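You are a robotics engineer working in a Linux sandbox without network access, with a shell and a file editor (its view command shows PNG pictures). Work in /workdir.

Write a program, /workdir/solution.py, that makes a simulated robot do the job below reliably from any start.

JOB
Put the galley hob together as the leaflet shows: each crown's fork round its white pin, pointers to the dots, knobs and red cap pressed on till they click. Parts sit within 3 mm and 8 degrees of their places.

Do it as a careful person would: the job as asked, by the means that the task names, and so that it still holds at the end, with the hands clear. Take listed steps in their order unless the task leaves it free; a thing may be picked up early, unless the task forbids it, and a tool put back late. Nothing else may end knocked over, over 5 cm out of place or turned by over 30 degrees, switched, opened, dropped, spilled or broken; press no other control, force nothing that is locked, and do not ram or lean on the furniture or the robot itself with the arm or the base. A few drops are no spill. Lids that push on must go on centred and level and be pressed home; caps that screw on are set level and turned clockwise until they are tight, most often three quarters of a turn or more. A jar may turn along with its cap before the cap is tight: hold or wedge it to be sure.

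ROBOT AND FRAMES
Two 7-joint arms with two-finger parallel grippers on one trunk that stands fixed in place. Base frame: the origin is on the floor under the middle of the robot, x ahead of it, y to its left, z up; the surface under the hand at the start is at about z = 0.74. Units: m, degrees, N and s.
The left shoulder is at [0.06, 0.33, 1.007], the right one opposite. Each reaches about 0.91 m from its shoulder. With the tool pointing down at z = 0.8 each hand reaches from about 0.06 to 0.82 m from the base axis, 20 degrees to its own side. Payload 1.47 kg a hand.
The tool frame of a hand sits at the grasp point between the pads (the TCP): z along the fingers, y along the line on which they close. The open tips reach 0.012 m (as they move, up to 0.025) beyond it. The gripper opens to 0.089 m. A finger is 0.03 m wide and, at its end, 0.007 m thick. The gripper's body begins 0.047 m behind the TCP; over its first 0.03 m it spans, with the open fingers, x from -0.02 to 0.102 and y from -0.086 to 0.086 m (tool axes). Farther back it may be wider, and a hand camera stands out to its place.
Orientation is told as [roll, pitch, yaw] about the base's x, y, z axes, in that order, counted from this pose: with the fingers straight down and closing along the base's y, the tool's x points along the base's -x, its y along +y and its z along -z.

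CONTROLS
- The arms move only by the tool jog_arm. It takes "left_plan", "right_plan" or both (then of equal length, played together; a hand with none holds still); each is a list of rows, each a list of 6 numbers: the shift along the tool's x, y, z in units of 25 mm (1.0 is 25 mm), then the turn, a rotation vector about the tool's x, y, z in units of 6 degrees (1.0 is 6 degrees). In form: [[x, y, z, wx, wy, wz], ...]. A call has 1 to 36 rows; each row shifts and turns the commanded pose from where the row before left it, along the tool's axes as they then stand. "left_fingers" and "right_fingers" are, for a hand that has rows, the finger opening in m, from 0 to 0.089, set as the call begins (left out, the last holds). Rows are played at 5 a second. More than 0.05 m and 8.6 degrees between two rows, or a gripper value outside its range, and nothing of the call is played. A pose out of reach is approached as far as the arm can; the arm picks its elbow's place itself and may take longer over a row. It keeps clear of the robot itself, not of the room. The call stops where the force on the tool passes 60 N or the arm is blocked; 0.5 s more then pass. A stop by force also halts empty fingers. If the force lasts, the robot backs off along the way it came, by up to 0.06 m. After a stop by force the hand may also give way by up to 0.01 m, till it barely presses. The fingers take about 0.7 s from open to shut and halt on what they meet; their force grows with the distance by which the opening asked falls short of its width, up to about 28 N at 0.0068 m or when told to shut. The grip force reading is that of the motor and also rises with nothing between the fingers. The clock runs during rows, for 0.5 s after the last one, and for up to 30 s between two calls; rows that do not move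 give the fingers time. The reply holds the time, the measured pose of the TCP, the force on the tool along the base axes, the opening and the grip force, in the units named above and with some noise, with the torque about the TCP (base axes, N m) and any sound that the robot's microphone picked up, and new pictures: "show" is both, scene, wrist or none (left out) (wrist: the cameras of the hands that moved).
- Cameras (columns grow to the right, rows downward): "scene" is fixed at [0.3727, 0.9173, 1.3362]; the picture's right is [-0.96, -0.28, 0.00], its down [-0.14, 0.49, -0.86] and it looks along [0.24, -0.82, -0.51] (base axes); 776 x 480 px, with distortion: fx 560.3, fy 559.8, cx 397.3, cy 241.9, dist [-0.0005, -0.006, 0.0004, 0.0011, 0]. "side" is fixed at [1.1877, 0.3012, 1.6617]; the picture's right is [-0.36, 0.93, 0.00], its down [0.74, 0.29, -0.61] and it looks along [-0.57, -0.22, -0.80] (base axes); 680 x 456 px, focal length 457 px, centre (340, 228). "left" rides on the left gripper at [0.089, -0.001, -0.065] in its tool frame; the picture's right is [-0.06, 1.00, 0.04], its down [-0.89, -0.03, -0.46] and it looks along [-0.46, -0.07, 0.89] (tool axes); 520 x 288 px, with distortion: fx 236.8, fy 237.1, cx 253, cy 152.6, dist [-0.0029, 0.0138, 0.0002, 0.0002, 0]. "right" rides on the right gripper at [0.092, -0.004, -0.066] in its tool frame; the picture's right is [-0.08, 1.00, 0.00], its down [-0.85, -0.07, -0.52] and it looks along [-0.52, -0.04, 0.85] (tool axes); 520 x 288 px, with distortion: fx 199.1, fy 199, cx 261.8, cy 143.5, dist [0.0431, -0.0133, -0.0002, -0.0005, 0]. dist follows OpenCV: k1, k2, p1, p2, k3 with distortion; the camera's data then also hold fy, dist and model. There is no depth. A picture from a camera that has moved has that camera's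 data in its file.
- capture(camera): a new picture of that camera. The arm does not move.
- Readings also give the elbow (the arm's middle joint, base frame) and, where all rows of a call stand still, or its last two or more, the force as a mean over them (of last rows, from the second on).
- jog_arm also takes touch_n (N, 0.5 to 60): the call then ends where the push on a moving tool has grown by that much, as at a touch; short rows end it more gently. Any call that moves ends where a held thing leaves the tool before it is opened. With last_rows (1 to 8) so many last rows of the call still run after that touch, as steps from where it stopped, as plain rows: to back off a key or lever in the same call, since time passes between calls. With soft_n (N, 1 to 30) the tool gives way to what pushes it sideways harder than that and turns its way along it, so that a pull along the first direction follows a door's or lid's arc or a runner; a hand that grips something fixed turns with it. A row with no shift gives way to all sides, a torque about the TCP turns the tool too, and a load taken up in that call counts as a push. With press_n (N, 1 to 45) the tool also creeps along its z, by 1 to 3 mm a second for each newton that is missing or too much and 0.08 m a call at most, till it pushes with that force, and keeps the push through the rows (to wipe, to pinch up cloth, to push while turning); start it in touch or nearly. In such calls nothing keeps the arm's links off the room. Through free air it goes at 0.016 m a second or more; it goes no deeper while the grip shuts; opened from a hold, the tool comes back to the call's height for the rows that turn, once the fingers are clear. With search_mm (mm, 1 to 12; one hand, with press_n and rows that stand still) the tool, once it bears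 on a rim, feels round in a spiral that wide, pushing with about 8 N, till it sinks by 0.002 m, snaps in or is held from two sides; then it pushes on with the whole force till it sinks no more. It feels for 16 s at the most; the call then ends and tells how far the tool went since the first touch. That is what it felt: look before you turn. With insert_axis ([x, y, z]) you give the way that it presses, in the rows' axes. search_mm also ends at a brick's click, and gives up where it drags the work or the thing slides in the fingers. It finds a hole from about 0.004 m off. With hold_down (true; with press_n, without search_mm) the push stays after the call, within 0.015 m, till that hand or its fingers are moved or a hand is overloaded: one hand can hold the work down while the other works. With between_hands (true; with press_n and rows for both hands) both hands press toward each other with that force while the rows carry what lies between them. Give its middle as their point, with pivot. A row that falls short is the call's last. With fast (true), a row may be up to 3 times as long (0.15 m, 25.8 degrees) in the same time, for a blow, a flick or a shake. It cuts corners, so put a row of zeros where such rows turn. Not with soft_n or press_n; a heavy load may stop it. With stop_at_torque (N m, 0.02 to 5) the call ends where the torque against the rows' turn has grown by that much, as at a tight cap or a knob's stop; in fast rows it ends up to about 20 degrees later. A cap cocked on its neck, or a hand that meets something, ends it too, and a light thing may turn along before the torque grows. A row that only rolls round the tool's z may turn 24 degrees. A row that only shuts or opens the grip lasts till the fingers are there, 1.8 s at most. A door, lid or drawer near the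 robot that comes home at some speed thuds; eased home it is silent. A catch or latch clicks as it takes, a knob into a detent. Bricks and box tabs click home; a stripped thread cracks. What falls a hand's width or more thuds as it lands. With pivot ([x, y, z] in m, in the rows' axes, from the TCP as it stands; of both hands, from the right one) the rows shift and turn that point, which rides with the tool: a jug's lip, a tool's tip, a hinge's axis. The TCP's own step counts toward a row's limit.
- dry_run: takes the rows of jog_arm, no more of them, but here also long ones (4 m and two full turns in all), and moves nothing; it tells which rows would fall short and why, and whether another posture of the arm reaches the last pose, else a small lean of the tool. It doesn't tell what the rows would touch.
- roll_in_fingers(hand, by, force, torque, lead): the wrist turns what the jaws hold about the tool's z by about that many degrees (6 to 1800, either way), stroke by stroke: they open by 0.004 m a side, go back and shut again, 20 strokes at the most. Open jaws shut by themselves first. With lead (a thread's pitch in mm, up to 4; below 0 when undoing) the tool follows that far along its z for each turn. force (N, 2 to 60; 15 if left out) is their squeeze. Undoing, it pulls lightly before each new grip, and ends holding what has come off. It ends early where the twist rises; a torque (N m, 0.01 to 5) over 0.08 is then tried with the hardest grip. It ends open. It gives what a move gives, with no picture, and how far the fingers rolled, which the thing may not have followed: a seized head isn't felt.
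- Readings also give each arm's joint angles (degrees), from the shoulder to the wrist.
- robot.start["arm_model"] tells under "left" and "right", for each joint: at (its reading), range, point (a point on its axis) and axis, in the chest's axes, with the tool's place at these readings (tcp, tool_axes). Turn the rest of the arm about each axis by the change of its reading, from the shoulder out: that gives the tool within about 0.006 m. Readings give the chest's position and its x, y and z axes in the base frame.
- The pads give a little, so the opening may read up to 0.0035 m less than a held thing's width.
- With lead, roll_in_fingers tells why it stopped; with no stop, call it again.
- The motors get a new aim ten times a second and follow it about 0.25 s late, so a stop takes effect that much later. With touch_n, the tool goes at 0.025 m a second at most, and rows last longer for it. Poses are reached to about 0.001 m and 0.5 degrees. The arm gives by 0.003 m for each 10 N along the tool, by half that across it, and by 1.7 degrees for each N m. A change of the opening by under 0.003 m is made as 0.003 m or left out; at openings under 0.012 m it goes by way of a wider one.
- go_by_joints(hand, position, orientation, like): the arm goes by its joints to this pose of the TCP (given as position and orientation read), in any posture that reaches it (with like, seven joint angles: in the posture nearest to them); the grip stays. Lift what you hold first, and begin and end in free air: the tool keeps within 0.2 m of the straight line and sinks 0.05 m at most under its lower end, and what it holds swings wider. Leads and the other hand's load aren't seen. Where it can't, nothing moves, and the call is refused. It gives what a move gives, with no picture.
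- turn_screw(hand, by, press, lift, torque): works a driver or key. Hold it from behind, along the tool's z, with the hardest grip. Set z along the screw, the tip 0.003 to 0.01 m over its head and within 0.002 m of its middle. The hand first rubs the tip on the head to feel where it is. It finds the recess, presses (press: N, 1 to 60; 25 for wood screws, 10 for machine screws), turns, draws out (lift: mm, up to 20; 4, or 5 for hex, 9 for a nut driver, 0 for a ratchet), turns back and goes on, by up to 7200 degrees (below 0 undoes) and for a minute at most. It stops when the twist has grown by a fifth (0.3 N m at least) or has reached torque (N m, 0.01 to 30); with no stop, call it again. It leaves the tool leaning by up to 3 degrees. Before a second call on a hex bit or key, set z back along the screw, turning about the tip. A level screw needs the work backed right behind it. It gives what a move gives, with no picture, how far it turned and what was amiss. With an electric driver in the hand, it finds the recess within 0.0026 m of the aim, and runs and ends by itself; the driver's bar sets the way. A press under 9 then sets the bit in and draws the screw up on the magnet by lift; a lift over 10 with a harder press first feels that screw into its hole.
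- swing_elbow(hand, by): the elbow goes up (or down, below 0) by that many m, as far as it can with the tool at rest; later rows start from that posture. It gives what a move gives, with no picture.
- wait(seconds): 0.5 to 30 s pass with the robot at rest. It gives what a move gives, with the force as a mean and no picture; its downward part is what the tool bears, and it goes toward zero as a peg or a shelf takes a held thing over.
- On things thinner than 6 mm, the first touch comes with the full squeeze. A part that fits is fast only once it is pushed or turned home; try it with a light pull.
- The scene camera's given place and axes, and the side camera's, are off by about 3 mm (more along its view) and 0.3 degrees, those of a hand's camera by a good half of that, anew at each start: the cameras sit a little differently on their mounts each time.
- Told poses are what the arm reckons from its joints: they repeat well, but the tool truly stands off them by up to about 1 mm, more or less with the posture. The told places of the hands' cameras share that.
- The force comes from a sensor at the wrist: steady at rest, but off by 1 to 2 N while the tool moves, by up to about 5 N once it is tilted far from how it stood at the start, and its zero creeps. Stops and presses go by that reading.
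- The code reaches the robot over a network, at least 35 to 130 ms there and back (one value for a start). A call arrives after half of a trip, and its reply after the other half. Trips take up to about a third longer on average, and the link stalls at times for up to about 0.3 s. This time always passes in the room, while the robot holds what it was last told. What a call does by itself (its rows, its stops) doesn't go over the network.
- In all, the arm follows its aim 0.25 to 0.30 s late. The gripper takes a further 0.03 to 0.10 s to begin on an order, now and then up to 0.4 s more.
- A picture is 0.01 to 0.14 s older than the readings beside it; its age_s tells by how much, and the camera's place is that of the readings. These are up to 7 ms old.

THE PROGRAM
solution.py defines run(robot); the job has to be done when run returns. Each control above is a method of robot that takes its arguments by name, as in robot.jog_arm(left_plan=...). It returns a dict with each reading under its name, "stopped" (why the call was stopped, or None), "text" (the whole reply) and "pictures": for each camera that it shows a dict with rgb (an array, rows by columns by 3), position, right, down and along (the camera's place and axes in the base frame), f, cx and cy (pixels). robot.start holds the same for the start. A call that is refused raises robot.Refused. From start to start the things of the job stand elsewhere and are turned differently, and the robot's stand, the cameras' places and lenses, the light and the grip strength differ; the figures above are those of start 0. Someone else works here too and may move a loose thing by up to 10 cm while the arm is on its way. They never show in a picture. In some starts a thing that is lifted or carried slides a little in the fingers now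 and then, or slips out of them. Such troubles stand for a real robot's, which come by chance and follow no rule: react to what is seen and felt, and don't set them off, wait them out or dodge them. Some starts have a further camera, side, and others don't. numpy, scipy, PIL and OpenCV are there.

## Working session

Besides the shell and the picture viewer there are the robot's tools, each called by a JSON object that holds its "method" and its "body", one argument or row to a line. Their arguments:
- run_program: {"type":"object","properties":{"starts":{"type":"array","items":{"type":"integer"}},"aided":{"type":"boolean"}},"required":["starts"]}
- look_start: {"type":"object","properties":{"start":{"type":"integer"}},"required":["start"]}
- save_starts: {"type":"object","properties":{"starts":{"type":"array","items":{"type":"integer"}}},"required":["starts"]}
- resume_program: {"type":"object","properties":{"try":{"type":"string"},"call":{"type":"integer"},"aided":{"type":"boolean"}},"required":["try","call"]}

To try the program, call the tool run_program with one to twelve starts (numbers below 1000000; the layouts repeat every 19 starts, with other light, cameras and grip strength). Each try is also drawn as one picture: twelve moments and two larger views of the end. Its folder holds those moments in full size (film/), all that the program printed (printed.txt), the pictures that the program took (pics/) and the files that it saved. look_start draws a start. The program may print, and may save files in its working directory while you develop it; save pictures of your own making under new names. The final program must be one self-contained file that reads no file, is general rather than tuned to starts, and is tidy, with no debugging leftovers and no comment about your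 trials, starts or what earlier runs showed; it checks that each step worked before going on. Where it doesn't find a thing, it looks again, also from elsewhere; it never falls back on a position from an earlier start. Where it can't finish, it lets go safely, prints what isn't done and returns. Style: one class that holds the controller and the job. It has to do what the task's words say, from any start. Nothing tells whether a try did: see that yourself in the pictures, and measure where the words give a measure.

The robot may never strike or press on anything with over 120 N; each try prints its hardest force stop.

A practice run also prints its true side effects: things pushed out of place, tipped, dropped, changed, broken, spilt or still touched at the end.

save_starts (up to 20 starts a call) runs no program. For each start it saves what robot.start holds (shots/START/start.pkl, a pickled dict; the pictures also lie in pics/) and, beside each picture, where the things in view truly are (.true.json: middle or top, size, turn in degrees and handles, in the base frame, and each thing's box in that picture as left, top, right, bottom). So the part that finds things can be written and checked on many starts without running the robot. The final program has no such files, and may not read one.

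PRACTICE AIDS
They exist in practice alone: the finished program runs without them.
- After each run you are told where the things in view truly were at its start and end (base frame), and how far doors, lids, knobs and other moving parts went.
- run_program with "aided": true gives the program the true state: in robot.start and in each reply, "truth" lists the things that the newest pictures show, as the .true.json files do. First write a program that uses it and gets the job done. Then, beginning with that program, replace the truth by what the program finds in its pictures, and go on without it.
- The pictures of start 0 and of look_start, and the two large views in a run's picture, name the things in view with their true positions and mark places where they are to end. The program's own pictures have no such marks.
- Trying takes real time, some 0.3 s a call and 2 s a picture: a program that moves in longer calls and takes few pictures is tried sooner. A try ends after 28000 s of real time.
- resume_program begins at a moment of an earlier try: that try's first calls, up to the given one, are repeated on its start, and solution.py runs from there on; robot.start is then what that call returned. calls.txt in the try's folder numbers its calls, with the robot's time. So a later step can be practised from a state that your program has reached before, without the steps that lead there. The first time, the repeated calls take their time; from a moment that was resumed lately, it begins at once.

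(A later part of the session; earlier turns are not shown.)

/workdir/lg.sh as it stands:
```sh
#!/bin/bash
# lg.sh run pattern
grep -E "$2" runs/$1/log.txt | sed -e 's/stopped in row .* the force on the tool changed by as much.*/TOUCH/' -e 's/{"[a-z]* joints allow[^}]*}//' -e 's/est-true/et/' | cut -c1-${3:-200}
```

```bash
cd /workdir && for s in 134 110 145 115; do echo == $s; ./lg.sh 025_start$s "touched|searched|SEATED|plan.*cap|in hand" 190 | tail -22; done
```

```text
== 134
  touched [0.16 0.23 -0.16] [0.00 -0.20 -0.20] et [-0.81 0.32 -1.10] yaw -0.1 tilt 0/0
  SEATED? large crown [0.17 -0.24 0.02] 0.12 0.61
  in hand 0.61 0.69 [-1.27 0.16 2.07 0.04 -0.33 1.06]
  touched [0.32 -0.29 6.84] [-0.30 0.60 -0.40] et [-1.45 0.94 -9.28] yaw 1.9 tilt 0/4
  touched [0.02 0.11 6.34] [-2.10 1.50 0.60] et [-1.45 0.94 -9.28] yaw 1.9 tilt 0/4
  searched {} [0.22 0.01 -0.96] [0.00 0.00 0.20] et [-1.45 0.94 -1.28] yaw 1.9 tilt 0/3
  SEATED? small crown [-0.09 0.34 -0.50] 0.13 -2.73
  plan large cap right <-0.0021 -0.0079 0.0269 b75.0 t172.0> False <-0.0928 -0.1563 0.0000 b-90.0 t0.0> 7.96
  plan large cap right <-0.0041 0.0071 0.0269 b-60.0 t172.0> False <-0.0928 -0.1563 0.0000 b120.0 t0.0> 8.33
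  touched [0.26 0.11 -0.60] [0.20 0.30 0.60] et [-0.02 0.24 0.69] tilt 0/0
  plan large cap left <0.0000 0.0000 0.0253 b-90.0 t180.0> True <0.0329 0.0988 0.0182 b135.0 t0.0> 2.34
  plan large cap left <0.0000 0.0000 0.0253 b180.0 t180.0> True <0.0329 0.0988 0.0182 b165.0 t0.0> 2.07
  in hand 0.63 0.75 [0.15 -0.18 1.86 -3.26 -0.41 -0.27]
  in hand 0.91 0.92 [0.10 0.16 0.23 -0.13 -0.21 -0.07]
  touched [0.69 -0.21 0.24] [0.10 -0.10 0.30] et [-1.26 1.08 -1.10] tilt 0/0
  SEATED? large cap [0.70 -0.21 -0.25] 0.12 0
  plan small cap left <0.0020 -0.0000 0.0312 b180.0 t156.0> True <0.0329 -0.0988 0.0182 b15.0 t0.0> 3.97
  plan small cap left <0.0020 -0.0000 0.0312 b180.0 t156.0> True <0.0329 -0.0988 0.0182 b15.0 t0.0> 3.91
  in hand 0.43 0.76 [2.37 0.28 7.48 0.08 0.25 -0.33]
  in hand 0.87 0.89 [-0.13 -0.08 0.57 0.08 0.07 -0.51]
  touched [0.06 0.11 1.15] [0.10 0.20 0.30] et [-1.27 -0.39 -1.46] tilt 0/0
  SEATED? small cap [1.75 0.05 0.84] 3.27 0
== 110
  touched [0.66 -0.10 -0.04] [0.70 0.60 0.10] et [-0.79 0.65 0.06] yaw 0.1 tilt 0/0
  in hand 0.76 0.78 [0.02 -0.39 -0.37 0.04 -0.06 0.05]
  touched [0.37 0.12 0.02] [0.50 0.00 0.60] et [0.56 0.62 -0.19] yaw 0.2 tilt 0/0
  SEATED? large crown [-0.44 -0.21 -0.50] 0.05 -0.20
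  in hand 0.76 0.79 [-0.52 0.07 -0.42 0.04 -1.01 -0.25]
  touched [-0.06 -0.06 -0.40] [0.20 -0.40 1.00] et [0.50 0.77 -0.01] yaw 0.1 tilt 0/2
  SEATED? small crown [-0.14 0.24 -0.63] 0.05 -1.10
  plan large cap right <0.0000 0.0000 0.0256 b0.0 t180.0> False <-0.0896 -0.0477 0.0000 b45.0 t0.0> 7.06
  plan large cap right <0.0000 0.0000 0.0256 b180.0 t180.0> False <-0.0896 -0.0477 0.0000 b120.0 t0.0> 6.74
  touched [-0.09 0.48 -0.48] [0.60 0.00 0.40] et [-0.69 0.01 0.25] tilt 0/0
  plan large cap left <0.0000 0.0000 0.0256 b180.0 t180.0> True <0.0317 0.0954 0.0175 b150.0 t0.0> 2.61
  plan large cap left <0.0000 0.0000 0.0256 b-30.0 t180.0> True <0.0317 0.0954 0.0175 b60.0 t0.0> 2.32
  in hand 0.89 0.90 [-0.16 -0.10 -0.37 -0.13 0.16 0.05]
  touched [-0.15 0.26 0.00] [0.60 0.10 1.00] et [0.66 0.19 -0.51] tilt 0/1
  SEATED? large cap [-0.17 0.52 -0.41] 0.79 0
  plan small cap left <-0.0020 -0.0005 0.0312 b15.0 t156.0> True <0.0317 -0.0954 0.0175 b105.0 t0.0> 4.17
  plan small cap left <-0.0005 0.0020 0.0312 b-75.0 t156.0> True <0.0317 -0.0954 0.0175 b-165.0 t0.0> 4.24
  in hand 0.88 0.90 [-0.27 0.13 -0.45 0.07 0.18 -0.29]
  touched [0.49 -1.10 0.65] [0.60 -0.10 1.30] et [-0.32 1.25 -0.57] tilt 0/1
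  SEATED? small cap [1.28 -0.39 1.76] 3.41 0
== 145
  touched [0.22 0.72 -0.04] [0.20 0.20 0.20] et [-0.75 -0.18 0.43] yaw 0.5 tilt 0/0
  in hand 0.66 0.67 [0.24 0.01 -0.28 -0.01 -0.14 0.10]
  touched [0.73 -0.20 0.09] [0.10 0.10 0.20] et [-1.04 0.67 0.63] yaw 0.5 tilt 0/1
  SEATED? large crown [-0.58 0.10 0.37] 0.10 -0.08
  touched [0.22 0.12 -0.16] [0.20 0.20 0.40] et [-0.52 0.48 0.74] yaw -0.5 tilt 0/0
  in hand 0.63 0.64 [-0.01 0.33 0.02 -0.00 -0.32 0.11]
  touched [-0.28 -0.02 -0.52] [0.00 0.00 0.80] et [-0.20 -0.18 0.84] yaw -0.5 tilt 0/1
  SEATED? small crown [-0.28 -0.10 -0.57] 0.05 0.22
  plan large cap right <-0.0027 0.0000 0.0297 b0.0 t156.0> True <0.0302 0.0907 0.0167 b180.0 t0.0> 4.12
  plan large cap right <-0.0027 0.0007 0.0297 b-15.0 t156.0> True <0.0302 0.0907 0.0167 b-165.0 t0.0> 4.27
  in hand 0.75 0.76 [-0.14 0.35 -0.20 0.10 0.36 -0.33]
  touched [0.01 0.23 0.07] [-0.10 0.20 1.20] et [0.09 -0.10 0.32] tilt 0/0
  SEATED? large cap [-1.13 -0.17 -1.33] 0.05 0
  plan small cap left <0.0058 0.0058 0.0291 b-135.0 t172.0> False <-0.0851 0.0453 0.0000 b15.0 t0.0> 7.80
  plan small cap left <0.0000 0.0000 0.0275 b180.0 t180.0> False <-0.0851 0.0453 0.0000 b-135.0 t0.0> 7.46
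  touched [-0.53 -0.28 1.74] [-0.30 0.10 0.10] et [1.41 1.08 1.13] tilt 0/1
  plan small cap right <0.0000 0.0000 0.0275 b-105.0 t180.0> True <0.0302 -0.0907 0.0167 b135.0 t0.0> 1.73
  plan small cap right <0.0000 0.0000 0.0275 b0.0 t180.0> True <0.0302 -0.0907 0.0167 b30.0 t0.0> 2.32
  in hand 0.87 0.88 [0.19 0.20 0.20 0.15 0.15 0.02]
  touched [0.75 -0.02 1.74] [0.20 0.20 0.70] et [-0.23 0.26 -0.28] tilt 0/4
  SEATED? small cap [0.30 -0.50 -0.30] 0.06 0
== 115
  touched [1.18 0.40 -0.33] [0.20 -0.30 0.50] et [-0.97 -0.73 -0.45] yaw -0.1 tilt 0/1
  in hand 0.72 0.73 [-0.03 -0.30 -0.39 0.08 -0.17 -0.04]
  touched [0.34 0.02 7.28] [-1.40 -0.30 -1.20] et [-0.03 0.66 -7.02] yaw -0.0 tilt 0/1
  touched [0.34 0.02 -0.22] [-0.50 -0.30 -0.10] et [-0.03 0.66 -0.02] yaw -0.0 tilt 0/0
  SEATED? large crown [-0.57 -0.32 -0.50] 0.09 -0.01
  in hand 0.70 0.72 [-0.04 -0.41 0.49 0.02 -0.71 -0.07]
  touched [0.34 -0.28 -0.95] [0.00 0.40 0.20] et [0.71 0.88 0.42] yaw 0.0 tilt 0/0
  SEATED? small crown [-0.73 0.33 -0.37] 0.08 -0.05
  plan large cap right <0.0000 0.0000 0.0253 b150.0 t180.0> False <-0.0929 -0.1566 0.0000 b165.0 t0.0> 7.88
  plan large cap right <0.0000 0.0000 0.0253 b75.0 t180.0> False <-0.0929 -0.1566 0.0000 b30.0 t0.0> 7.57
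  touched [0.87 -0.51 2.87] [0.40 -0.20 0.40] et [-1.00 1.89 -1.38] tilt 0/5
  plan large cap left <0.0000 0.0000 0.0253 b-15.0 t180.0> True <0.0329 0.0990 0.0182 b60.0 t0.0> 1.19
  plan large cap left <0.0000 0.0000 0.0253 b180.0 t180.0> True <0.0329 0.0990 0.0182 b135.0 t0.0> 1.94
  in hand 0.84 0.86 [0.08 -0.14 -0.39 0.10 -0.53 0.02]
  touched [0.81 -0.32 0.03] [0.10 0.10 0.20] et [-0.04 0.73 0.36] tilt 0/1
  SEATED? large cap [1.02 -0.39 -0.54] 0.68 0
  plan small cap left <0.0020 -0.0000 0.0312 b180.0 t156.0> True <0.0329 -0.0990 0.0182 b15.0 t0.0> 4.18
  plan small cap left <0.0020 -0.0000 0.0312 b180.0 t156.0> True <0.0329 -0.0990 0.0182 b15.0 t0.0> 4.05
  in hand 0.87 0.87 [0.11 0.10 -0.05 0.02 0.12 -0.05]
  touched [-0.07 -0.12 -0.05] [0.20 -0.10 0.10] et [1.61 0.41 0.44] tilt 0/0
  SEATED? small cap [-0.84 -0.59 0.56] 3.96 0
```

```bash
cd /workdir && cat src/f_job.py
```

```text
# ----------------------------------------------------------------------------------- the job

# The leaflet's steps: label, kind, and the seat in the hob's frame (mm) with its bearing.
STEPS = [("large crown", "large crown", (BURNER_X, BURNER_Y, 1.1), 180),
         ("small crown", "small crown", (BURNER_X, -BURNER_Y, 1.1), 180),
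         ("large cap", "large cap", (BURNER_X, BURNER_Y, 18), 0),
         ("small cap", "small cap", (BURNER_X, -BURNER_Y, 18), 0),
         ("left pan support", "pan support", (BURNER_X, BURNER_Y, 0), 0),
         ("right pan support", "pan support", (BURNER_X, -BURNER_Y, 0), 0),
         ("left knob", "knob", (SPINDLE_X, BURNER_Y, 3), 0),
         ("right knob", "knob", (SPINDLE_X, -BURNER_Y, 3), 0),
         ("red cap", "red cap", (SPINDLE_X, 0, 3), 0)]

# Flat spots of the hob's top (mm) where a part can be set down and taken again.
LAYBYS = [(-92, 155, 0), (-92, -155, 0), (-92, 49, 0), (-92, -49, 0), (10, 0, 0)]

# The hand's turns and leans for the views of a part.
USUAL_VIEWS = (75, 0), (0, 30), (-75, 0)
EXTRA_VIEWS = (120, -10), (0, -10), (-120, -10)

REGRASP_COST, LAST_RESORT_COST = 3, 1000
STILL = [0.0] * 6
TABLE_GUESS = 0.74
TRIES_PER_PART = 16

# A part's move to a place (in the hob's frame), which is its seat if the move is final. The grasp
# is the tool's pose in the part's frame; the jaws should meet it within `slack` of the width.
Transfer = namedtuple("Transfer", "cost hand grasp width slack place final")


class HobFitter:
    """Works with one hand at a time, while the other waits beside the table."""

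    def __init__(self, robot):
        self.robot = robot
        self.reply = robot.start
        self.hand = "left"
        self.lens = {hand: np.eye(4) for hand in SIDE}
        self.hobs, self.hob_lost = {}, True
        self.scale, self.hob_solids, self.furniture = 1.0, [], []
        self.aims = {}
        self.parts = [SimpleNamespace(label=label, frame=None, lost=True, pressed=False, done=False)
                      for label, *_ in STEPS]
        self.held, self.in_hand, self.grip = None, None, 0.0
        self.sounds = ""
        self.failed_grasps = []

    # ------------------------------------------------------------------------------ moving

    def read(self, name):
        return self.reply[f"{self.hand}_{name}"]

    @property
    def tool(self):
        turn = Rotation.from_euler("xyz", self.read("orientation"), degrees=True)
        return pose(self.read("position"), turn.as_matrix() @ FINGERS_DOWN)

    @property
    def aim(self):
        """The commanded pose, which the arm follows in steps of 1 mm and half a degree."""
        lag = inverse(self.tool) @ self.aims.get(self.hand, self.tool)
        return self.tool @ pose(np.clip(lag[:3, 3], -0.0005, 0.0005),
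                                rot(np.clip(rotvec(lag), -0.3, 0.3)))

    @property
    def hob(self):
        return self.hobs[self.hand]

    @property
    def board_height(self):
        return self.hob[2, 3] - HOB_HEIGHT * MM * self.scale - 0.002

    @property
    def hob_top(self):
        return [(self.hob_solids[:1], self.hob)]

    @property
    def ground(self):
        return [(self.hob_solids[1:2] + self.furniture, self.hob)]

    @property
    def clicked(self):
        """Whether the part in work has snapped on, and has not popped off since."""
        return self.sounds.rfind("snap") > self.sounds.rfind("pop")

    def path(self, waypoints, step):
        """Poses at most a step apart, with the wrist turning the way that its range allows."""
        def coordinates(tool, wrist):
            slant, heading = split(tool)
            near = bearing(tool[:3, 3] - SHOULDER[self.hand]) + SIDE[self.hand] * wrist
            return np.array([*tool[:3, 3], *slant, near + wrap(heading - near)])

        poses, start = [], coordinates(self.aim, self.read("joint angles")[6])
        for goal in waypoints:
            end = coordinates(goal, posture(self.hand, goal)[0][6])
            if length((end - start)[:2]) < 0.05 and abs(wrap(end[6] - start[6])) < 12:
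                end[6] = start[6] + wrap(end[6] - start[6])
            count = int(max(length((end - start)[:3]) / step, length((end - start)[3:]) / 7.5)) + 1
            poses += [pose(at[:3], rot(at[3:6]) @ tool_axes(at[6]))
                      for at in np.linspace(start, end, count + 1)]
            start = end
        return poses[1:]

    def jog(self, rows, opening=None, **options):
        """Plays rows. True if they ran to their end."""
        options[f"{self.hand}_plan"] = rows
        if opening is not None:
            options[f"{self.hand}_fingers"] = float(np.clip(opening, 0, WIDE_OPEN))
        self.reply = self.robot.jog_arm(**options)
        self.sounds += str(self.reply.get("heard", ""))
        if self.reply["stopped"] or "press_n" in options:
            self.aims[self.hand] = self.tool
        if self.held and self.read("gripper_width") < self.grip - 0.006:
            self.held.frame, self.held = self.tool @ self.in_hand, None
            raise RuntimeError("it slipped out of the fingers")
        return not self.reply["stopped"]

    def move(self, *waypoints, step=0.04, look=False, **options):
        poses = [self.aim] + self.path(waypoints, step)
        changes = [inverse(start) @ end for start, end in zip(poses, poses[1:])]
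        rows = [np.r_[change[:3, 3] / 0.025, rotvec(change) / 6].tolist() for change in changes]
        rows += [STILL] * 2 * look
        self.aims[self.hand] = waypoints[-1]
        for first in range(0, len(rows), 36):
            if look and first + 36 >= len(rows):
                options["show"] = "wrist"
            if not self.jog(rows[first:first + 36], **options):
                log("      stop", self.read("contact_force"), goal=waypoints[-1], at=self.tool, q=self.read("joint angles"))  # dev
                return False
        log("      move", goal=waypoints[-1], at=self.tool, q=self.read("joint angles"))  # dev
        return True

    def travel(self, goal, opening=None, look=False):
        """Goes up, across and down to a goal. A held part stays as low as it can all the way."""
        start, step = self.aim, 0.022 if self.held else 0.04
        points = hand_points(round(max(opening or 0, self.read("gripper_width")), 2))
        if self.held:
            points = np.vstack([points, apply(self.in_hand, skin(self.held.kind.solids, 0.01))])
        crossing, least = [start] + self.path([goal], 0.02), min(start[2, 3], goal[2, 3])
        heights = [self.safe_height(tool, points, least) for tool in crossing]
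        if self.held:
            legs = [start[2, 3], *np.maximum(heights[:-1], heights[1:]), goal[2, 3]]
            route = [at_height(tool, height) for tool, *rise in zip(crossing, legs, legs[1:])
                     if np.ptp(rise) > 0.001 for height in rise]
        else:
            above, *route = (at_height(end, max(end[2, 3], *heights)) for end in (start, goal))
            if apart(start, above) > 0.002:
                self.move(above)
            self.raise_elbow()
        if not self.move(*route, goal, step=step, opening=opening, look=look):
            raise RuntimeError("the arm was stopped on its way")

    def safe_height(self, tool, points, least):
        """The least height at which points that ride with a tool are well clear of everything."""
        obstacles = self.obstacles(self.held)
        for height in least + np.arange(0, 0.2, 0.012):
            placed = apply(at_height(tool, height), points)
            if clearance(placed, obstacles, 0.014) >= 0.014 and not self.exposure(placed):
                break
        return height

    def raise_elbow(self):
        """Brings the arm back to its elbow-up posture, if it has drifted and the hand is high."""
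        tool = self.tool
        if abs(self.read("joint angles")[2]) > 35 and tool[2, 3] > 0.88 and not self.held:
            with suppress(self.robot.Refused):
                self.reply = self.robot.go_by_joints(
                    hand=self.hand, position=self.read("position"),
                    orientation=self.read("orientation"), like=posture(self.hand, tool)[0].tolist())

    def raised(self):
        return at_height(self.tool, max(self.tool[2, 3], 0.93))

    def park(self):
        side = SIDE[self.hand]
        self.move(self.raised(), pose([0.38, 0.55 * side, 1.03], tool_axes(35 * side)))
        self.raise_elbow()

    def use(self, hand):
        """Changes hands. Each has its own measure of the hob, and so of the fitted parts."""
        if hand != self.hand:
            self.park()
            self.hand = hand
            for part in self.parts:
                if part.done:
                    part.frame = self.hob @ part.seat

    # ----------------------------------------------------------------------------- looking

    def view(self):
        """The newest picture of the working hand's camera."""
        picture = self.reply["pictures"][self.hand]
        axes = np.array([picture["right"], picture["down"], picture["along"]]).T
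        told = pose(picture["position"], Rotation.from_matrix(axes).as_matrix())
        view = SimpleNamespace(
            hand=self.hand, told=told, camera=told @ self.lens[self.hand],
            image=cv2.GaussianBlur(np.asarray(picture["rgb"], np.float32), (0, 0), 0.7),
            focal=np.array([picture["f"], picture.get("fy", picture["f"])]),
            centre=np.array([picture["cx"], picture["cy"]]),
            distortion=np.array(picture.get("dist", [0] * 5)))
        view.free = np.pad(np.ones(np.subtract(view.image.shape[:2], 8), np.uint8), 4)
        blot(view.free, view, draw_fingers(self.read("gripper_width")), self.tool, 4)
        keep(self, view, picture)  # dev
        return view

    def camera_mount(self, hand):
        """The camera's place and line of sight in the tool's frame."""
        start = self.robot.start
        picture = start["pictures"][hand]
        axes = Rotation.from_euler("xyz", start[f"{hand}_orientation"], degrees=True).as_matrix()
        offset = np.subtract(picture["position"], start[f"{hand}_position"])
        return np.array([offset, picture["along"]]) @ axes @ FINGERS_DOWN

    def look(self, point, distance, turn=0, lean=30):
        """A view of a point, from as near to the wished side and lean as is easy and clear."""
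        place, sight = self.camera_mount(self.hand)
        azimuth = bearing(point - SHOULDER[self.hand])
        choices = sorted(product(range(-120, 121, 15), range(-10, 66, 5), (0, 0.03, 0.07, 0.14)),
                         key=lambda c: abs(c[0] - turn) / 3 + abs(c[1] - lean) + 500 * c[2])
        for turn, lean, back in choices:
            axes = tool_axes(azimuth + turn, lean)
            tool = pose(point - axes @ (place + sight * (distance + back)), axes)
            points = apply(tool, hand_points(WIDE_OPEN))
            if (strain(self.hand, tool) < 1 and not self.exposure(points)
                    and clearance(points, self.obstacles()) >= 0.02):
                self.travel(tool, WIDE_OPEN, look=True)
                return self.view()
        raise RuntimeError("no view of it is within reach")

    def look_round(self, point, distance, angles=USUAL_VIEWS):
        """Views of a point at these turns and leans, from the side that the hand is turned to."""
        side = 1 if SIDE[self.hand] * self.read("joint angles")[6] > 0 else -1
        return [self.look(point, distance, turn * side, lean) for turn, lean in angles]

    def survey(self, shift=0.0):
        """Views of the whole work from above."""
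        views = []
        for hand in sorted(SIDE, key=lambda hand: hand != self.hand):
            self.use(hand)
            for column in range(6, 0, -1) if hand == "left" else range(-5, 1):
                near = column % 2
                point = np.array([0.70 - 0.14 * near + shift, 0.12 * column + shift, TABLE_GUESS])
                turn = -bearing(point - SHOULDER[hand])
                views.append(self.look(point, 0.35, turn, 30 - 5 * near))
        return views

    def measure_hob(self, views, frame, scale):
        """Fits the hob's pose and size together with the error in each camera's mounting."""
        solids, scales = draw_hob(scale), []
        for hand in sorted(SIDE, key=lambda hand: hand != self.hand):
            self.use(hand)
            own = [view for view in views if view.hand == hand]
            for x, y, distance, turn, lean in ((0, 0, 0.26, 0, 30), (-0.03, 0.04, 0.21, 75, 5),
                                               (-0.06, 0.04, 0.19, 0, 0),
                                               (-0.03, 0.04, 0.21, -75, 5),
                                               (0.03, 0.09, 0.18, 0, 25)):
                own.append(self.look(apply(frame, [x, y * SIDE[hand], 0]), distance, turn, lean))
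            own = self.without_parts(own)

            def placing(view, by):
                camera = view.told @ nudged(np.eye(4), by[7:])
                return inverse(camera) @ resized(frame, by)

            found = fit(own, solids, placing, [5, 5, 5, 0.1, 0.1, 1, 1, 2, 2, 2, 0.25, 0.25, 0.25],
                        [8, 6, 4, 3, 3, 2, 2, 1.5, 1.5])
            self.hobs[hand], self.lens[hand] = nudged(frame, found), nudged(np.eye(4), found[7:])
            scales.append(scale * (1 + found[6] / 100))
            log("calibrated", hand, found, scales)  # dev
        for view in views:
            view.camera = view.told @ self.lens[view.hand]
        self.set_scale(np.mean(scales))

    def set_scale(self, scale):
        board = -HOB_HEIGHT * scale
        self.scale, self.hob_solids = scale, draw_hob(scale)
        self.furniture = [block((-175, 150), (-410, 410), (board - 50, board - 3)),
                          block((-300, 500), (-900, 900), (board - 200, board - BOARD_THICKNESS))]
        kinds = draw_kinds(scale)
        for part, (_, name, seat, turn) in zip(self.parts, STEPS):
            part.kind, part.seat = kinds[name], pose(np.array(seat) * MM * scale, rot(UP * turn))

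    def without_parts(self, views):
        return masked(views, [(part.kind.solids, part.frame) for part in self.located()])

    def located(self):
        return [part for part in self.parts if part.frame is not None]

    def follow_hob(self, views):
        """The hob's pose as these views show it. If it has slid, the whole kit is taken along."""
        bare = self.without_parts(views)
        slid = fit_pose(bare, self.hob_solids, self.hob, [6, 6, 0.01, 0.01, 0.01, 2],
                        [14, 10, 7, 5, 3])
        results = []
        for start, bonus in ((self.hob, 0.05), (slid, 0)):
            frame = fit_pose(bare, self.hob_solids, start, [1, 1, 0.5, 0.03, 0.03, 0.2],
                             [3, 2, 1.5])
            results.append((agreement(bare, self.hob_solids, frame, 1.3)[0] + bonus, frame))
        score, frame = max(results, key=lambda result: result[0])
        log("  hob", (frame - self.hob)[:3, 3] / MM, rotvec(frame @ inverse(self.hob))[2], results[0][0], results[1][0], truth_hob(self, frame))  # dev
< truncated lines 300-516 >
...                     and not fouls_fork(kind, hold, lean, turn)):
                    tool, slant = frame @ grasp(hold, lean, turn), abs(lean) / 20
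                    for hand in SIDE:
                        table[hand][i, j] = (self.grasp_cost(hand, tool, hold.width, obstacles)
                                             + min(slant, slant ** 2))
            return table

        def offer(puts, place, spin, remaining):
            for hand in SIDE:
                costs = picks[hand] + np.roll(puts[hand], -spin, 0)
                i, j = np.unravel_index(np.argmin(costs), costs.shape)
                options.append(Transfer(costs[i, j] + remaining + 0.3 * (hand != self.hand), hand,
                                        grasp(*stances[j], TURNS[i]), stances[j][0].width, 0.0035,
                                        place @ pose(axes=rot(UP * TURNS[spin])), not remaining))

        picks, seats = costs_at(part.frame), costs_at(self.hob @ part.seat, seating=True)
        for spin in spins:
            offer(seats, part.seat, spin, 0)
        detour = np.min([*picks.values()]) + np.min([*seats.values()]) + REGRASP_COST
        for layby in self.free_laybys(part) if min(o.cost for o in options) > detour else ():
            rests = costs_at(self.hob @ layby)
            for spin in range(len(TURNS)):
                onward = min((np.roll(rests[hand], -spin, 0) + np.roll(seats[hand], -last, 0)).min()
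                             for hand, last in product(SIDE, spins))
                offer(rests, layby, spin, REGRASP_COST + onward)
        return min(options, key=lambda option: option.cost)

    def plan_righting(self, part):
        """A transfer of a tumbled part to a lay-by, where it lands as upright as can be.

        It may first be fetched onto the hob as it lies, since the hand has more room there.
        """
        kind, obstacles, laybys = part.kind, self.obstacles(part), self.free_laybys(part)
        options, best, tipping = [], None, bearing([kind.height / 2, kind.radius])
        for (tool, width, doubt), hand in product(pinches(kind, part.frame), SIDE):
            cost = (self.grasp_cost(hand, tool, width, obstacles) + doubt + (hand != self.hand)
                    + (leaning(tool) / 40) ** 3)
            pinch = inverse(part.frame) @ tool
            for lean in PINCH_LEANS if cost < np.inf else ():
                landing = pose(axes=tool_axes(0, lean)) @ inverse(pinch)
                landing = shifted(landing, -np.r_[middle(kind, landing)[:2], lowest(kind, landing)])
                outcome = (4 * tilt(landing) / tipping) ** 2
                if abs(tilt(landing) - tilt(part.frame)) < 3 and self.is_beside_hob(part):
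                    outcome = min(outcome, 18)
                options.append(Transfer(cost + abs(lean / 40) ** 3 + outcome, hand, pinch, width,
                                        0.3 * width, landing, False))
        for option in sorted(options, key=lambda option: option.cost):
            if best and option.cost > best.cost - 1:
                break
            for layby, turn in product(laybys, TURNS):
                place = layby @ pose(axes=rot(UP * turn)) @ option.place
                tool = shifted(self.hob @ place @ option.grasp, UP * 0.005)
                cost = (option.cost + self.grasp_cost(option.hand, tool, option.width, obstacles)
                        + 15 * length(layby[:3, 3]) + np.random.uniform(0, 0.5))
                if cost < (best.cost if best else np.inf):
                    best = option._replace(cost=cost, place=place)
        return best

    def free_laybys(self, part):
        ring = lathe([(part.kind.radius / MM + 10, 8), (10, 8)]).points
        places = [pose(np.array(layby) * MM * self.scale) for layby in LAYBYS]
        return [place for place in places if part.kind.family != "support"
                and clearance(apply(self.hob @ place, ring), self.obstacles(part)) > 0.004]

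    # ---------------------------------------------------------------------------- handling

    def backed_off(self, tool, distance):
        """The tool drawn upward along the faces of its pads."""
        return shifted(tool, unit(UP - tool[:3, 1] * tool[2, 1]) * distance)

    def pick(self, part, plan, views):
        """Takes a last look at a part from just above, grips it and lifts it a little."""
        kind, opening = part.kind, plan.width + JAW_PLAY
        self.travel(self.backed_off(part.frame @ plan.grasp, 0.04), opening, look=True)
        last = self.showing(part, [self.view()])
        seen = fit_pose(last, kind.solids, part.frame, [3, 3, 0.3, 0.3, 0.3, 2], [5, 3, 2])
        score, count = agreement(last, kind.solids, seen)
        log("  last look", (seen - part.frame)[:3, 3] / MM, score, count)  # dev
        if count > 30 and (score < 0.35 or apart(seen, part.frame) > 0.003):
            raise RuntimeError("it has been moved")
        part.frame = fit_pose(self.showing(part, views) + last * 2, kind.solids, part.frame,
                              [1] * 6, [2, 1.5])
        log("  joint", truth_error(self, kind, part.frame))  # dev
        goal = part.frame @ plan.grasp
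        if not self.move(goal, step=0.004, touch_n=5):
            if apart(self.tool, goal) > 0.004:
                raise RuntimeError("the fingers met something on the way to it")
            self.move(self.backed_off(self.tool, 0.001))
        self.jog([STILL], opening=0)
        self.grip = self.read("gripper_width") + 0.001
        log("  gripped", (self.read("gripper_width") - plan.width) / MM, self.read("contact_force"))  # dev
        if abs(self.grip - plan.width) > plan.slack:
            self.jog([STILL], opening=opening)
            raise RuntimeError("the fingers did not close on it")
        self.held, self.in_hand = part, inverse(self.tool) @ part.frame
        self.in_hand[1, 3] = inverse(plan.grasp)[1, 3]
        before, free = self.read("contact_force")[2], shifted(self.tool, self.way_out(part))
        if (not self.move(free, self.backed_off(free, 0.018), step=0.003, touch_n=7)
                and self.read("contact_force")[2] < min(before, 0) - 5):
            self.release()
            raise RuntimeError("it is held fast")

    def way_out(self, part):
        """The least shift that frees a part from under the hob's edge or a pan support."""
        shifts = [UP * 0.002 + level(turn) * distance
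                  for distance, turn in product(np.arange(0, 0.021, 0.004), TURNS)]
        eaves = [(other.kind.solids, other.frame) for other in self.located()
                 if other.kind.family == "support" and other is not part]
        if self.is_beside_hob(part):
            eaves += self.hob_top
        points = corners(part.kind, part.frame)
        return max(shifts, key=lambda by: clearance(points + by, eaves, 0.001) - 0.1 * length(by))

    def lower(self, goal, height):
        """Goes down from a height above a goal until the held part rests."""
        waypoints = [shifted(goal, UP * height), shifted(goal, -UP * 0.008)]
        for first, force in enumerate((3, 5)):
            self.move(*waypoints[first:], step=0.001, touch_n=force)
            log("  touched", (self.tool - goal)[:3, 3] / MM, self.read("contact_force"), truth_error(self, self.held.kind, goal @ self.in_hand))  # dev
            if self.has_reached(goal):
                break

    def has_reached(self, goal):
        return self.tool[2, 3] < goal[2, 3] + min(0.55 * self.held.kind.travel, 0.0045)

    def set_down(self, goal):
        self.travel(shifted(goal, UP * 0.018))
        self.lower(goal, 0.018)
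        self.release()

    def seat(self, part, place):
        """Carries the held part to its seat, measures it in the fingers and feels it in."""
        entry = part.kind.travel + 0.002
        hover = UP * (entry + 0.012)
        goal = self.hob @ place @ inverse(self.in_hand)
        self.travel(shifted(goal, hover), look=True)
        for attempt in range(3):
            view, expected = self.view(), goal
            self.measure_held(view)
            goal = self.follow_hob([view]) @ place @ inverse(self.in_hand)
            change = inverse(expected) @ goal
            if attempt % 2 or length(change[:3, 3]) < 0.003 and length(rotvec(change)) < 3:
                self.move(shifted(goal, UP * entry), step=0.004, touch_n=6)
                self.lower(goal, entry)
                for feeling in ({}, {"search_mm": 3}):
                    if self.has_reached(goal):
                        return
                    self.push(8, -UP, **feeling)
                    self.push(1, -UP)
                    log("  searched", feeling, (self.tool - goal)[:3, 3] / MM, self.read("contact_force"), truth_error(self, part.kind, goal @ self.in_hand))  # dev
                if self.has_reached(goal):
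                    return
                self.move(shifted(self.aim, UP * 0.012), step=0.006)
            self.move(shifted(goal, hover), step=0.008, look=True)
        raise RuntimeError("it did not go into its seat")

    def push(self, force, direction, **options):
        axis = unit(direction) @ self.tool[:3, :3]
        self.jog([STILL] * 8, press_n=force, insert_axis=axis.tolist(), **options)

    def push_until_click(self):
        """Presses down harder and harder until the click is heard or the part slides in the grip.

        The arm bends outward under load and would shove the hob away, so the push is slanted
        against that, by as much as the force on the tool shows to be needed.
        """
        start = self.tool
        direction = 0.3 * level(bearing(SHOULDER[self.hand] - start[:3, 3])) - UP
        for force in (12, 26, 36, 45):
            if self.clicked or self.held and start[2, 3] - self.tool[2, 3] > 0.002:
                break
            self.push(force, direction)
            reaction = np.array(self.read("contact_force"))
            log("  pressed", force, self.clicked, (self.tool - start)[:3, 3] / MM, reaction, direction)  # dev
            self.push(1, direction)
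            direction[:2] += np.clip(0.55 * reaction[:2] / force, -0.15, 0.15)

    def press_home(self, part):
        """Presses on the top of a knob or the red cap with the fingertips together."""
        top = apply(part.frame, UP * part.kind.height)
        points, obstacles = hand_points(0.0), self.obstacles(part)
        tools = [pose(top, tool_axes(turn, lean)) @ pose(-UP * tip_reach(0))
                 for lean, turn in product((0, 4, 8), TURNS)]
        tool = min(tools, key=lambda tool: strain(self.hand, tool) + leaning(tool) / 2
                   - 200 * clearance(apply(tool, points), obstacles, 0.01))
        self.travel(shifted(tool, UP * 0.015), 0)
        self.move(shifted(tool, -UP * 0.005), step=0.002, touch_n=4)
        log("  on top", (self.tool - tool)[:3, 3] / MM)  # dev
        self.push_until_click()
        self.move(shifted(self.tool, UP * 0.02))
        part.pressed = True

    def release(self):
        part, self.held = self.held, None
        part.frame = self.tool @ self.in_hand
        self.jog([STILL], opening=self.read("gripper_width") + 0.012)
        self.move(self.backed_off(self.aim, 0.035), step=0.012)

    # ------------------------------------------------------------------------- the sequence

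    def advance(self, part):
        """Measures a part and, unless it is seated, moves it a stage on."""
        if self.hob_lost:
            self.find_kit()
        if not part.lost and apart(part.frame, self.hob @ part.seat) > 0.02:
            with suppress(RuntimeError):
                self.use(self.plan(part).hand)
        views = not part.lost and self.measure(part) or self.search(part)
        snaps = part.kind.family in ("knob", "button")
        if self.is_seated(part, views) or self.clicked:
            part.done = not snaps or self.clicked or part.pressed
            part.frame = self.hob @ part.seat
            if not part.done:
                self.press_home(part)
            return
        self.follow_neighbours(part, views)
        plan = self.plan(part)
        if plan.hand != self.hand:
            self.use(plan.hand)
            return
        self.failed_grasps.append(part.frame @ plan.grasp)
        self.pick(part, plan, views)
        origin, part.pressed, self.sounds = part.frame @ inverse(self.in_hand), False, ""
        try:
            if plan.final:
                self.seat(part, plan.place)
                if snaps:
                    self.push_until_click()
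                self.release()
            else:
                self.set_down(self.hob @ plan.place @ inverse(self.in_hand))
            self.failed_grasps.pop()
        finally:
            if self.held:
                self.set_down(origin)

    def fit_part(self, part):
        """Works on a part until it is seen in its seat. False if the tries run out."""
        self.sounds, self.failed_grasps, tries = "", [], 0
        if skip(part): return True  # dev
        while not part.done and tries < TRIES_PER_PART:
            try:
                self.advance(part)
            except (RuntimeError, self.robot.Refused) as setback:
                print(f"{part.label}: {setback}")
                part.lost = True
                self.let_go()
            tries += 4 if part.frame is None else 1
        return part.done

    def let_go(self):
        """Puts down whatever is held, where it is, and raises the hand."""
        with suppress(RuntimeError, self.robot.Refused):
            if self.held:
                self.move(shifted(self.tool, -UP * 0.2), step=0.004, touch_n=4)
                self.release()
        self.move(self.raised())

    def inspect(self):
        """Looks the hob over once more, and reopens the steps whose parts have left their seats."""
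        self.use(self.nearest_hand(self.hob))
        views = self.look_round(self.hob[:3, 3], 0.3)
        self.follow_hob(views)
        for part in self.parts:
            if part.kind.family != "crown":
                solids = part.kind.solids
                seen = fit_pose(views, solids, self.hob @ part.seat, [1] * 6, [2, 1.5])
                score, count = agreement(views, solids, seen)
                log("  inspect", part.label, score, count, apart(seen, self.hob @ part.seat) / MM)  # dev
                part.done = score > FAINT_MATCH or count < 30

    def run(self):
        try:
            for self.hand in SIDE:
                self.park()
            if all(map(self.fit_part, self.parts)):
                with suppress(RuntimeError, self.robot.Refused):
                    self.inspect()
                all(map(self.fit_part, self.parts))
        finally:
            self.let_go()
            self.park()
            missing = [part.label for part in self.parts if not part.done]
            print("Not fitted: " + ", ".join(missing) if missing else "The hob is put together.")


def run(robot):
    HobFitter(robot).run()
```

```bash
cd /workdir && ls runs/025_start134 && cat truth.py | head -40 && sed -n 300,516p src/f_job.py
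```

```text
calls.txt
film
film.png
log.txt
pics
printed.txt
solution.py
views.pkl
import json,glob,pickle
def truth(s):
    T={}
    for f in sorted(glob.glob(f'/workdir/shots/{s}/pics/*.true.json')):
        for t in json.load(open(f))['things']:
            T[(t['name'],tuple(t.get('centre',t.get('top'))))]=t
    return [T[k] for k in sorted(T)]
if __name__=='__main__':
  for s in range(19):
    d=pickle.load(open(f'shots/{s}/start.pkl','rb'))
    print('==',s,d['left_position'],d['right_position'],d['chest position'],{k:(v['rgb'].shape[:2],v['f']) for k,v in d['pictures'].items()}, d['pictures']['scene']['position'])
    for t in truth(s):
        print('  ',t['name'],t.get('centre'),t['size'],t['yaw'],t['tilt'],t['foot_top_z'],{k:v for k,v in t.items() if k not in('name','centre','size','yaw','tilt','foot_top_z','box')} or '')
SH={'control knob':'K','hob kit board':'B','hob pan':'P','igniter cap':'I','large burner cap':'LC','large burner crown':'LR','pan support':'S','small burner cap':'SC','small burner crown':'SR'}
def brief(s):
    return ' | '.join(f"{SH.get(t['name'],t['name'][:5])} {t['centre'][0]:.3f},{t['centre'][1]:.3f} y{t['yaw']:.0f}"+(f" t{t['tilt']}" if t['tilt'] else '')+(' L%s'%t['size'][0] if t['name']=='hob pan' else '') for t in truth(s) if t['name']!='hob kit board')
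        if score < 0.25:
            self.hob_lost = True
            raise RuntimeError("the hob is not where it was")
        turn = rot(UP * rotvec(frame @ inverse(self.hob)))
        slide = pose(axes=turn)
        slide[:2, 3] = (frame[:3, 3] - turn @ self.hob[:3, 3])[:2]
        self.hobs = {hand: slide @ hob for hand, hob in self.hobs.items()}
        for part in self.located():
            part.frame = slide @ part.frame
        return frame

    def matches(self, views, kinds, floors, thorough=False):
        """Poses at which overhead views show parts on floors of these heights, the best first."""
        found = []
        count, least = (12, 0.2) if thorough else (6, FAIR_MATCH)
        for kind, floor in product(kinds, floors):
            shown = masked(views, self.hob_top, 1) if floor < self.hob[2, 3] else views
            picture, covered = overhead(shown, floor + 0.65 * kind.height)
            for guess in part_guesses(kind, picture, covered, floor, count):
                near = nearest_views(shown, middle(kind, guess), 3)
                frame, score = match_part(near, kind, guess, self.ground, thorough)
                if score > least and self.is_resting(kind, frame, 0.019):
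                    found.append((score * min(len(near) / 2, 1), kind, frame))
        for score, kind, frame in sorted(found, key=lambda match: -match[0]): log("match", kind.name, frame, score, truth_error(self, kind, frame))  # dev
        return [match[1:] for match in sorted(found, key=lambda match: -match[0])]

    def is_vacant(self, kind, frame):
        """Whether no known part already accounts for a match."""
        return all(
            length((middle(part.kind, part.frame) - middle(kind, frame))[:2])
            > 0.7 * (kind.radius + part.kind.radius) for part in self.located()
            if (part.kind.family == "support") == (kind.family == "support"))

    def find_kit(self):
        """Finds and measures the hob, and notes where the loose parts lie."""
        for shift in (0, 0.04, -0.04):
            views = self.survey(shift)
            found = find_hob(views, TABLE_GUESS + 0.052)
            if found:
                break
        else:
            raise RuntimeError("the hob was not found")
        self.hobs, self.hob_lost = dict.fromkeys(SIDE, found[0]), False
        self.set_scale(found[1])
        for part in self.parts:
            part.frame, part.lost = self.hob @ part.seat if part.done else None, not part.done
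        self.measure_hob(views, *found)
        for thorough in (False, True):
            kinds = {part.kind.name: part.kind for part in self.parts if part.lost}
            for kind, frame in self.matches(views, kinds.values(), [self.board_height], thorough):
                takers = [part for part in self.parts if part.lost and part.kind is kind]
                if takers and self.is_vacant(kind, frame):
                    takers[0].frame, takers[0].lost = frame, False
        for left, right in combinations(self.parts, 2):
            if left.kind is right.kind and not (left.done or right.lost):
                right.frame, left.frame = sorted([left.frame, right.frame], key=lambda f: f[1, 3])

    def is_beside_hob(self, part):
        return corners(part.kind, part.frame)[:, 2].max() < self.hob[2, 3]

    def showing(self, part, views):
        """The views with the hob's top masked out, if it can hide the part."""
        return masked(views, self.hob_top) if self.is_beside_hob(part) else views

    def is_resting(self, kind, frame, play):
        """Whether a part at this pose would lie on something, rather than hang in the air."""
        others = [obstacle for obstacle in self.obstacles() if obstacle[0] is not kind.solids]
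        return clearance(apply(frame, skin(kind.solids, 0.01)), others) < play

    def measure(self, part):
        """Measures a part's pose from close by. Gives the views, or None if it is not there."""
        kind, views = part.kind, []
        distance = 0.23 if kind.family == "support" else 0.19
        for angles in (USUAL_VIEWS, EXTRA_VIEWS):
            views += self.look_round(middle(kind, part.frame), distance, angles)
            frame, score = match_part(self.showing(part, views), kind, part.frame, self.ground,
                                      thorough=True)
            log("  measured", part.label, self.hand, frame, score, truth_error(self, kind, frame))  # dev
            if score < FAINT_MATCH or not self.is_resting(kind, frame, 0.012):
                return None
            part.frame = frame
            if score > CLEAR_MATCH and tilt(frame) < 4:
                break
        part.lost = score < FAIR_MATCH
        return None if part.lost else views

    def search(self, part):
        """Looks for a part around its last place, and then over the whole table."""
        for wide in (False, True)[part.frame is None:]:
            if wide:
                views = self.survey(np.random.uniform(-0.03, 0.03))
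            else:
                views = self.look_round(np.append(part.frame[:2, 3], TABLE_GUESS), 0.33)
            part.frame = None
            floors = self.board_height, self.hob[2, 3]
            candidates = []
            for kind, frame in self.matches(views, [part.kind], floors, thorough=True):
                if all(apart(frame, other) > kind.radius / 2 for other in candidates) and (
                        self.is_vacant(kind, frame) or apart(frame, self.hob @ part.seat) < 0.03):
                    candidates.append(frame)
            for part.frame in candidates[:3]:
                self.use(self.nearest_hand(part.frame))
                with suppress(RuntimeError):
                    if views := self.measure(part):
                        return views
            part.frame = None
        raise RuntimeError("it was not found")

    def follow_neighbours(self, part, views):
        """Notes the new places of loose parts that have been moved in the views of a part."""
        for other in self.located():
            if other is part or other.done or apart(other.frame, part.frame) > 0.3:
                continue
            kind, former, shown = other.kind, other.frame, self.showing(other, views)
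            seen = fit_pose(shown, kind.solids, former, [2] * 6, [3, 2, 1.5])
            if likelihood(shown, kind, seen) < FAIR_MATCH:
                other.frame = None
                found = [frame for _, frame in self.matches(views, [kind], [self.board_height])
                         if apart(frame, former) < 0.13 and self.is_vacant(kind, frame)]
                other.frame = found[0] if found else former
                log("  neighbour", other.label, likelihood(shown, kind, seen), len(found), apart(other.frame, former) / MM)  # dev

    def nearest_hand(self, frame):
        return min(SIDE, key=lambda hand: (length(frame[:3, 3] - SHOULDER[hand])
                                           - 0.05 * (hand == self.hand)))

    def measure_held(self, view):
        """Updates the held part's pose in the fingers."""
        kind, tool = self.held.kind, self.tool
        centre = pose(apply(inverse(self.in_hand), UP * tip_reach(self.grip) * 0.75))

        def placed(by):
            return nudged(self.in_hand @ centre, by) @ inverse(centre)

        def tried(start, spread, reaches, handicap):
            change = fit([view], kind.solids,
                         lambda view, by: inverse(view.camera) @ tool @ placed(start + by),
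                         spread, reaches)
            score = agreement([view], kind.solids, tool @ placed(start + change), 1.3)[0] - handicap
            return score - 0.03 * length((change / spread)[:3]) ** 2, score, start + change

        downward = np.r_[-tool[2, :3], 0, 0, 0]
        results = [tried(0 * downward, [0.7, 0.7, 0.7, 0.3, 1, 1], [3, 2, 2], 0)]
        results += [tried(slide * downward, [0.7, 0.7, 1.5, 0.3, 1, 1], [4, 3, 2, 2], 0.08)
                    for slide in (2.5, 5, 7.5, 10)]
        results += [tried(np.eye(6)[4] * pivot, [1.5, 0.7, 1.5, 1.5, 6, 3], [8, 5, 3, 2, 2], 0.15)
                    for pivot in (-24, -12, 0, 12, 24)]
        _, score, by = max(results, key=lambda result: result[0])
        log("  in hand", results[0][0], score, by)  # dev
        if score < 0.25:
            raise RuntimeError("it has turned in the fingers")
        self.in_hand = placed(by)
        self.held.frame = tool @ self.in_hand
        log("    held", truth_error(self, kind, self.held.frame))  # dev

    def is_seated(self, part, views):
        frame = part.frame
        if apart(frame, self.hob @ part.seat) > 0.03:
            return False
        offset = inverse(self.follow_hob(views) @ part.seat) @ frame
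        part.frame = frame
        turn = wrap(bearing(offset[:3, 0]), part.kind.symmetry) if part.kind.symmetry else 0
        log("  SEATED?", part.label, offset[:3, 3] / MM, tilt(offset), turn)  # dev
        return (length(offset[:2, 3]) < 0.0028 and abs(offset[2, 3]) < 0.004 and tilt(offset) < 5
                and abs(turn) < 6)

    # ---------------------------------------------------------------------------- planning

    def obstacles(self, but=None):
        if not self.hobs:
            return []
        return [(self.hob_solids, self.hob), (self.furniture, self.hob)] + [
            (part.kind.solids, part.frame) for part in self.located() if part is not but]

    def exposure(self, points):
        """How deep points reach into the space beside and behind the kit, where things stand."""
        if not self.hobs:
            return 0.0
        x, y, z = apply(inverse(self.hob), points).T
        return np.max(np.maximum(np.abs(y) - 0.45, x - 0.17), initial=0.0, where=z < 0.09)

    def grasp_cost(self, hand, tool, width, obstacles):
        """How awkward a grasp is: infinite if it is out of reach or the hand has no room."""
        cost = strain(hand, tool) if tool[2, 2] < -0.1 else np.inf
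        if cost == np.inf:
            return cost
        points = apply(tool, closing_points(round(width, 3)))
        gap = clearance(points, obstacles, 0.006)
        if gap < -0.001:
            return np.inf
        failures = sum(apart(tool, failed) < 0.015 and length(tool - failed) < 0.3
                       for failed in self.failed_grasps)
        return (cost + 400 * (0.006 - gap) + LAST_RESORT_COST * (gap < 0.001) + 3 * failures
                + 4 * tool[2, 1] ** 2 + (self.exposure(points) / 0.03) ** 2)

    def plan(self, part):
        """The best next transfer of a part."""
        best = self.plan_seating(part)
        if best.cost > 12:
            best = self.plan_righting(part) or best
        log("  plan", part.label, best.hand, best.grasp, best.final, best.place, best.cost)  # dev
        if best.cost == np.inf:
            raise RuntimeError("no grasp of it is within reach")
        return best

    def plan_seating(self, part):
        """A transfer straight to the seat, or to a lay-by from which the seat can be reached."""
        kind, obstacles, options = part.kind, self.obstacles(part), []
        stances = list(product(kind.holds, LEANS))
        spins = [i for i, turn in enumerate(TURNS) if turn % (kind.symmetry or 1) == 0]

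        def costs_at(frame, seating=False):
            """Per hand, the costs by turn and stance of holding the part at a pose."""
            table = {hand: np.full((len(TURNS), len(stances)), np.inf) for hand in SIDE}
            for (i, turn), (j, (hold, lean)) in product(enumerate(TURNS), enumerate(stances)):
                if (turn in hold.turns and (turn in hold.seating or not seating)
                        and not fouls_fork(kind, hold, lean, turn)):
```

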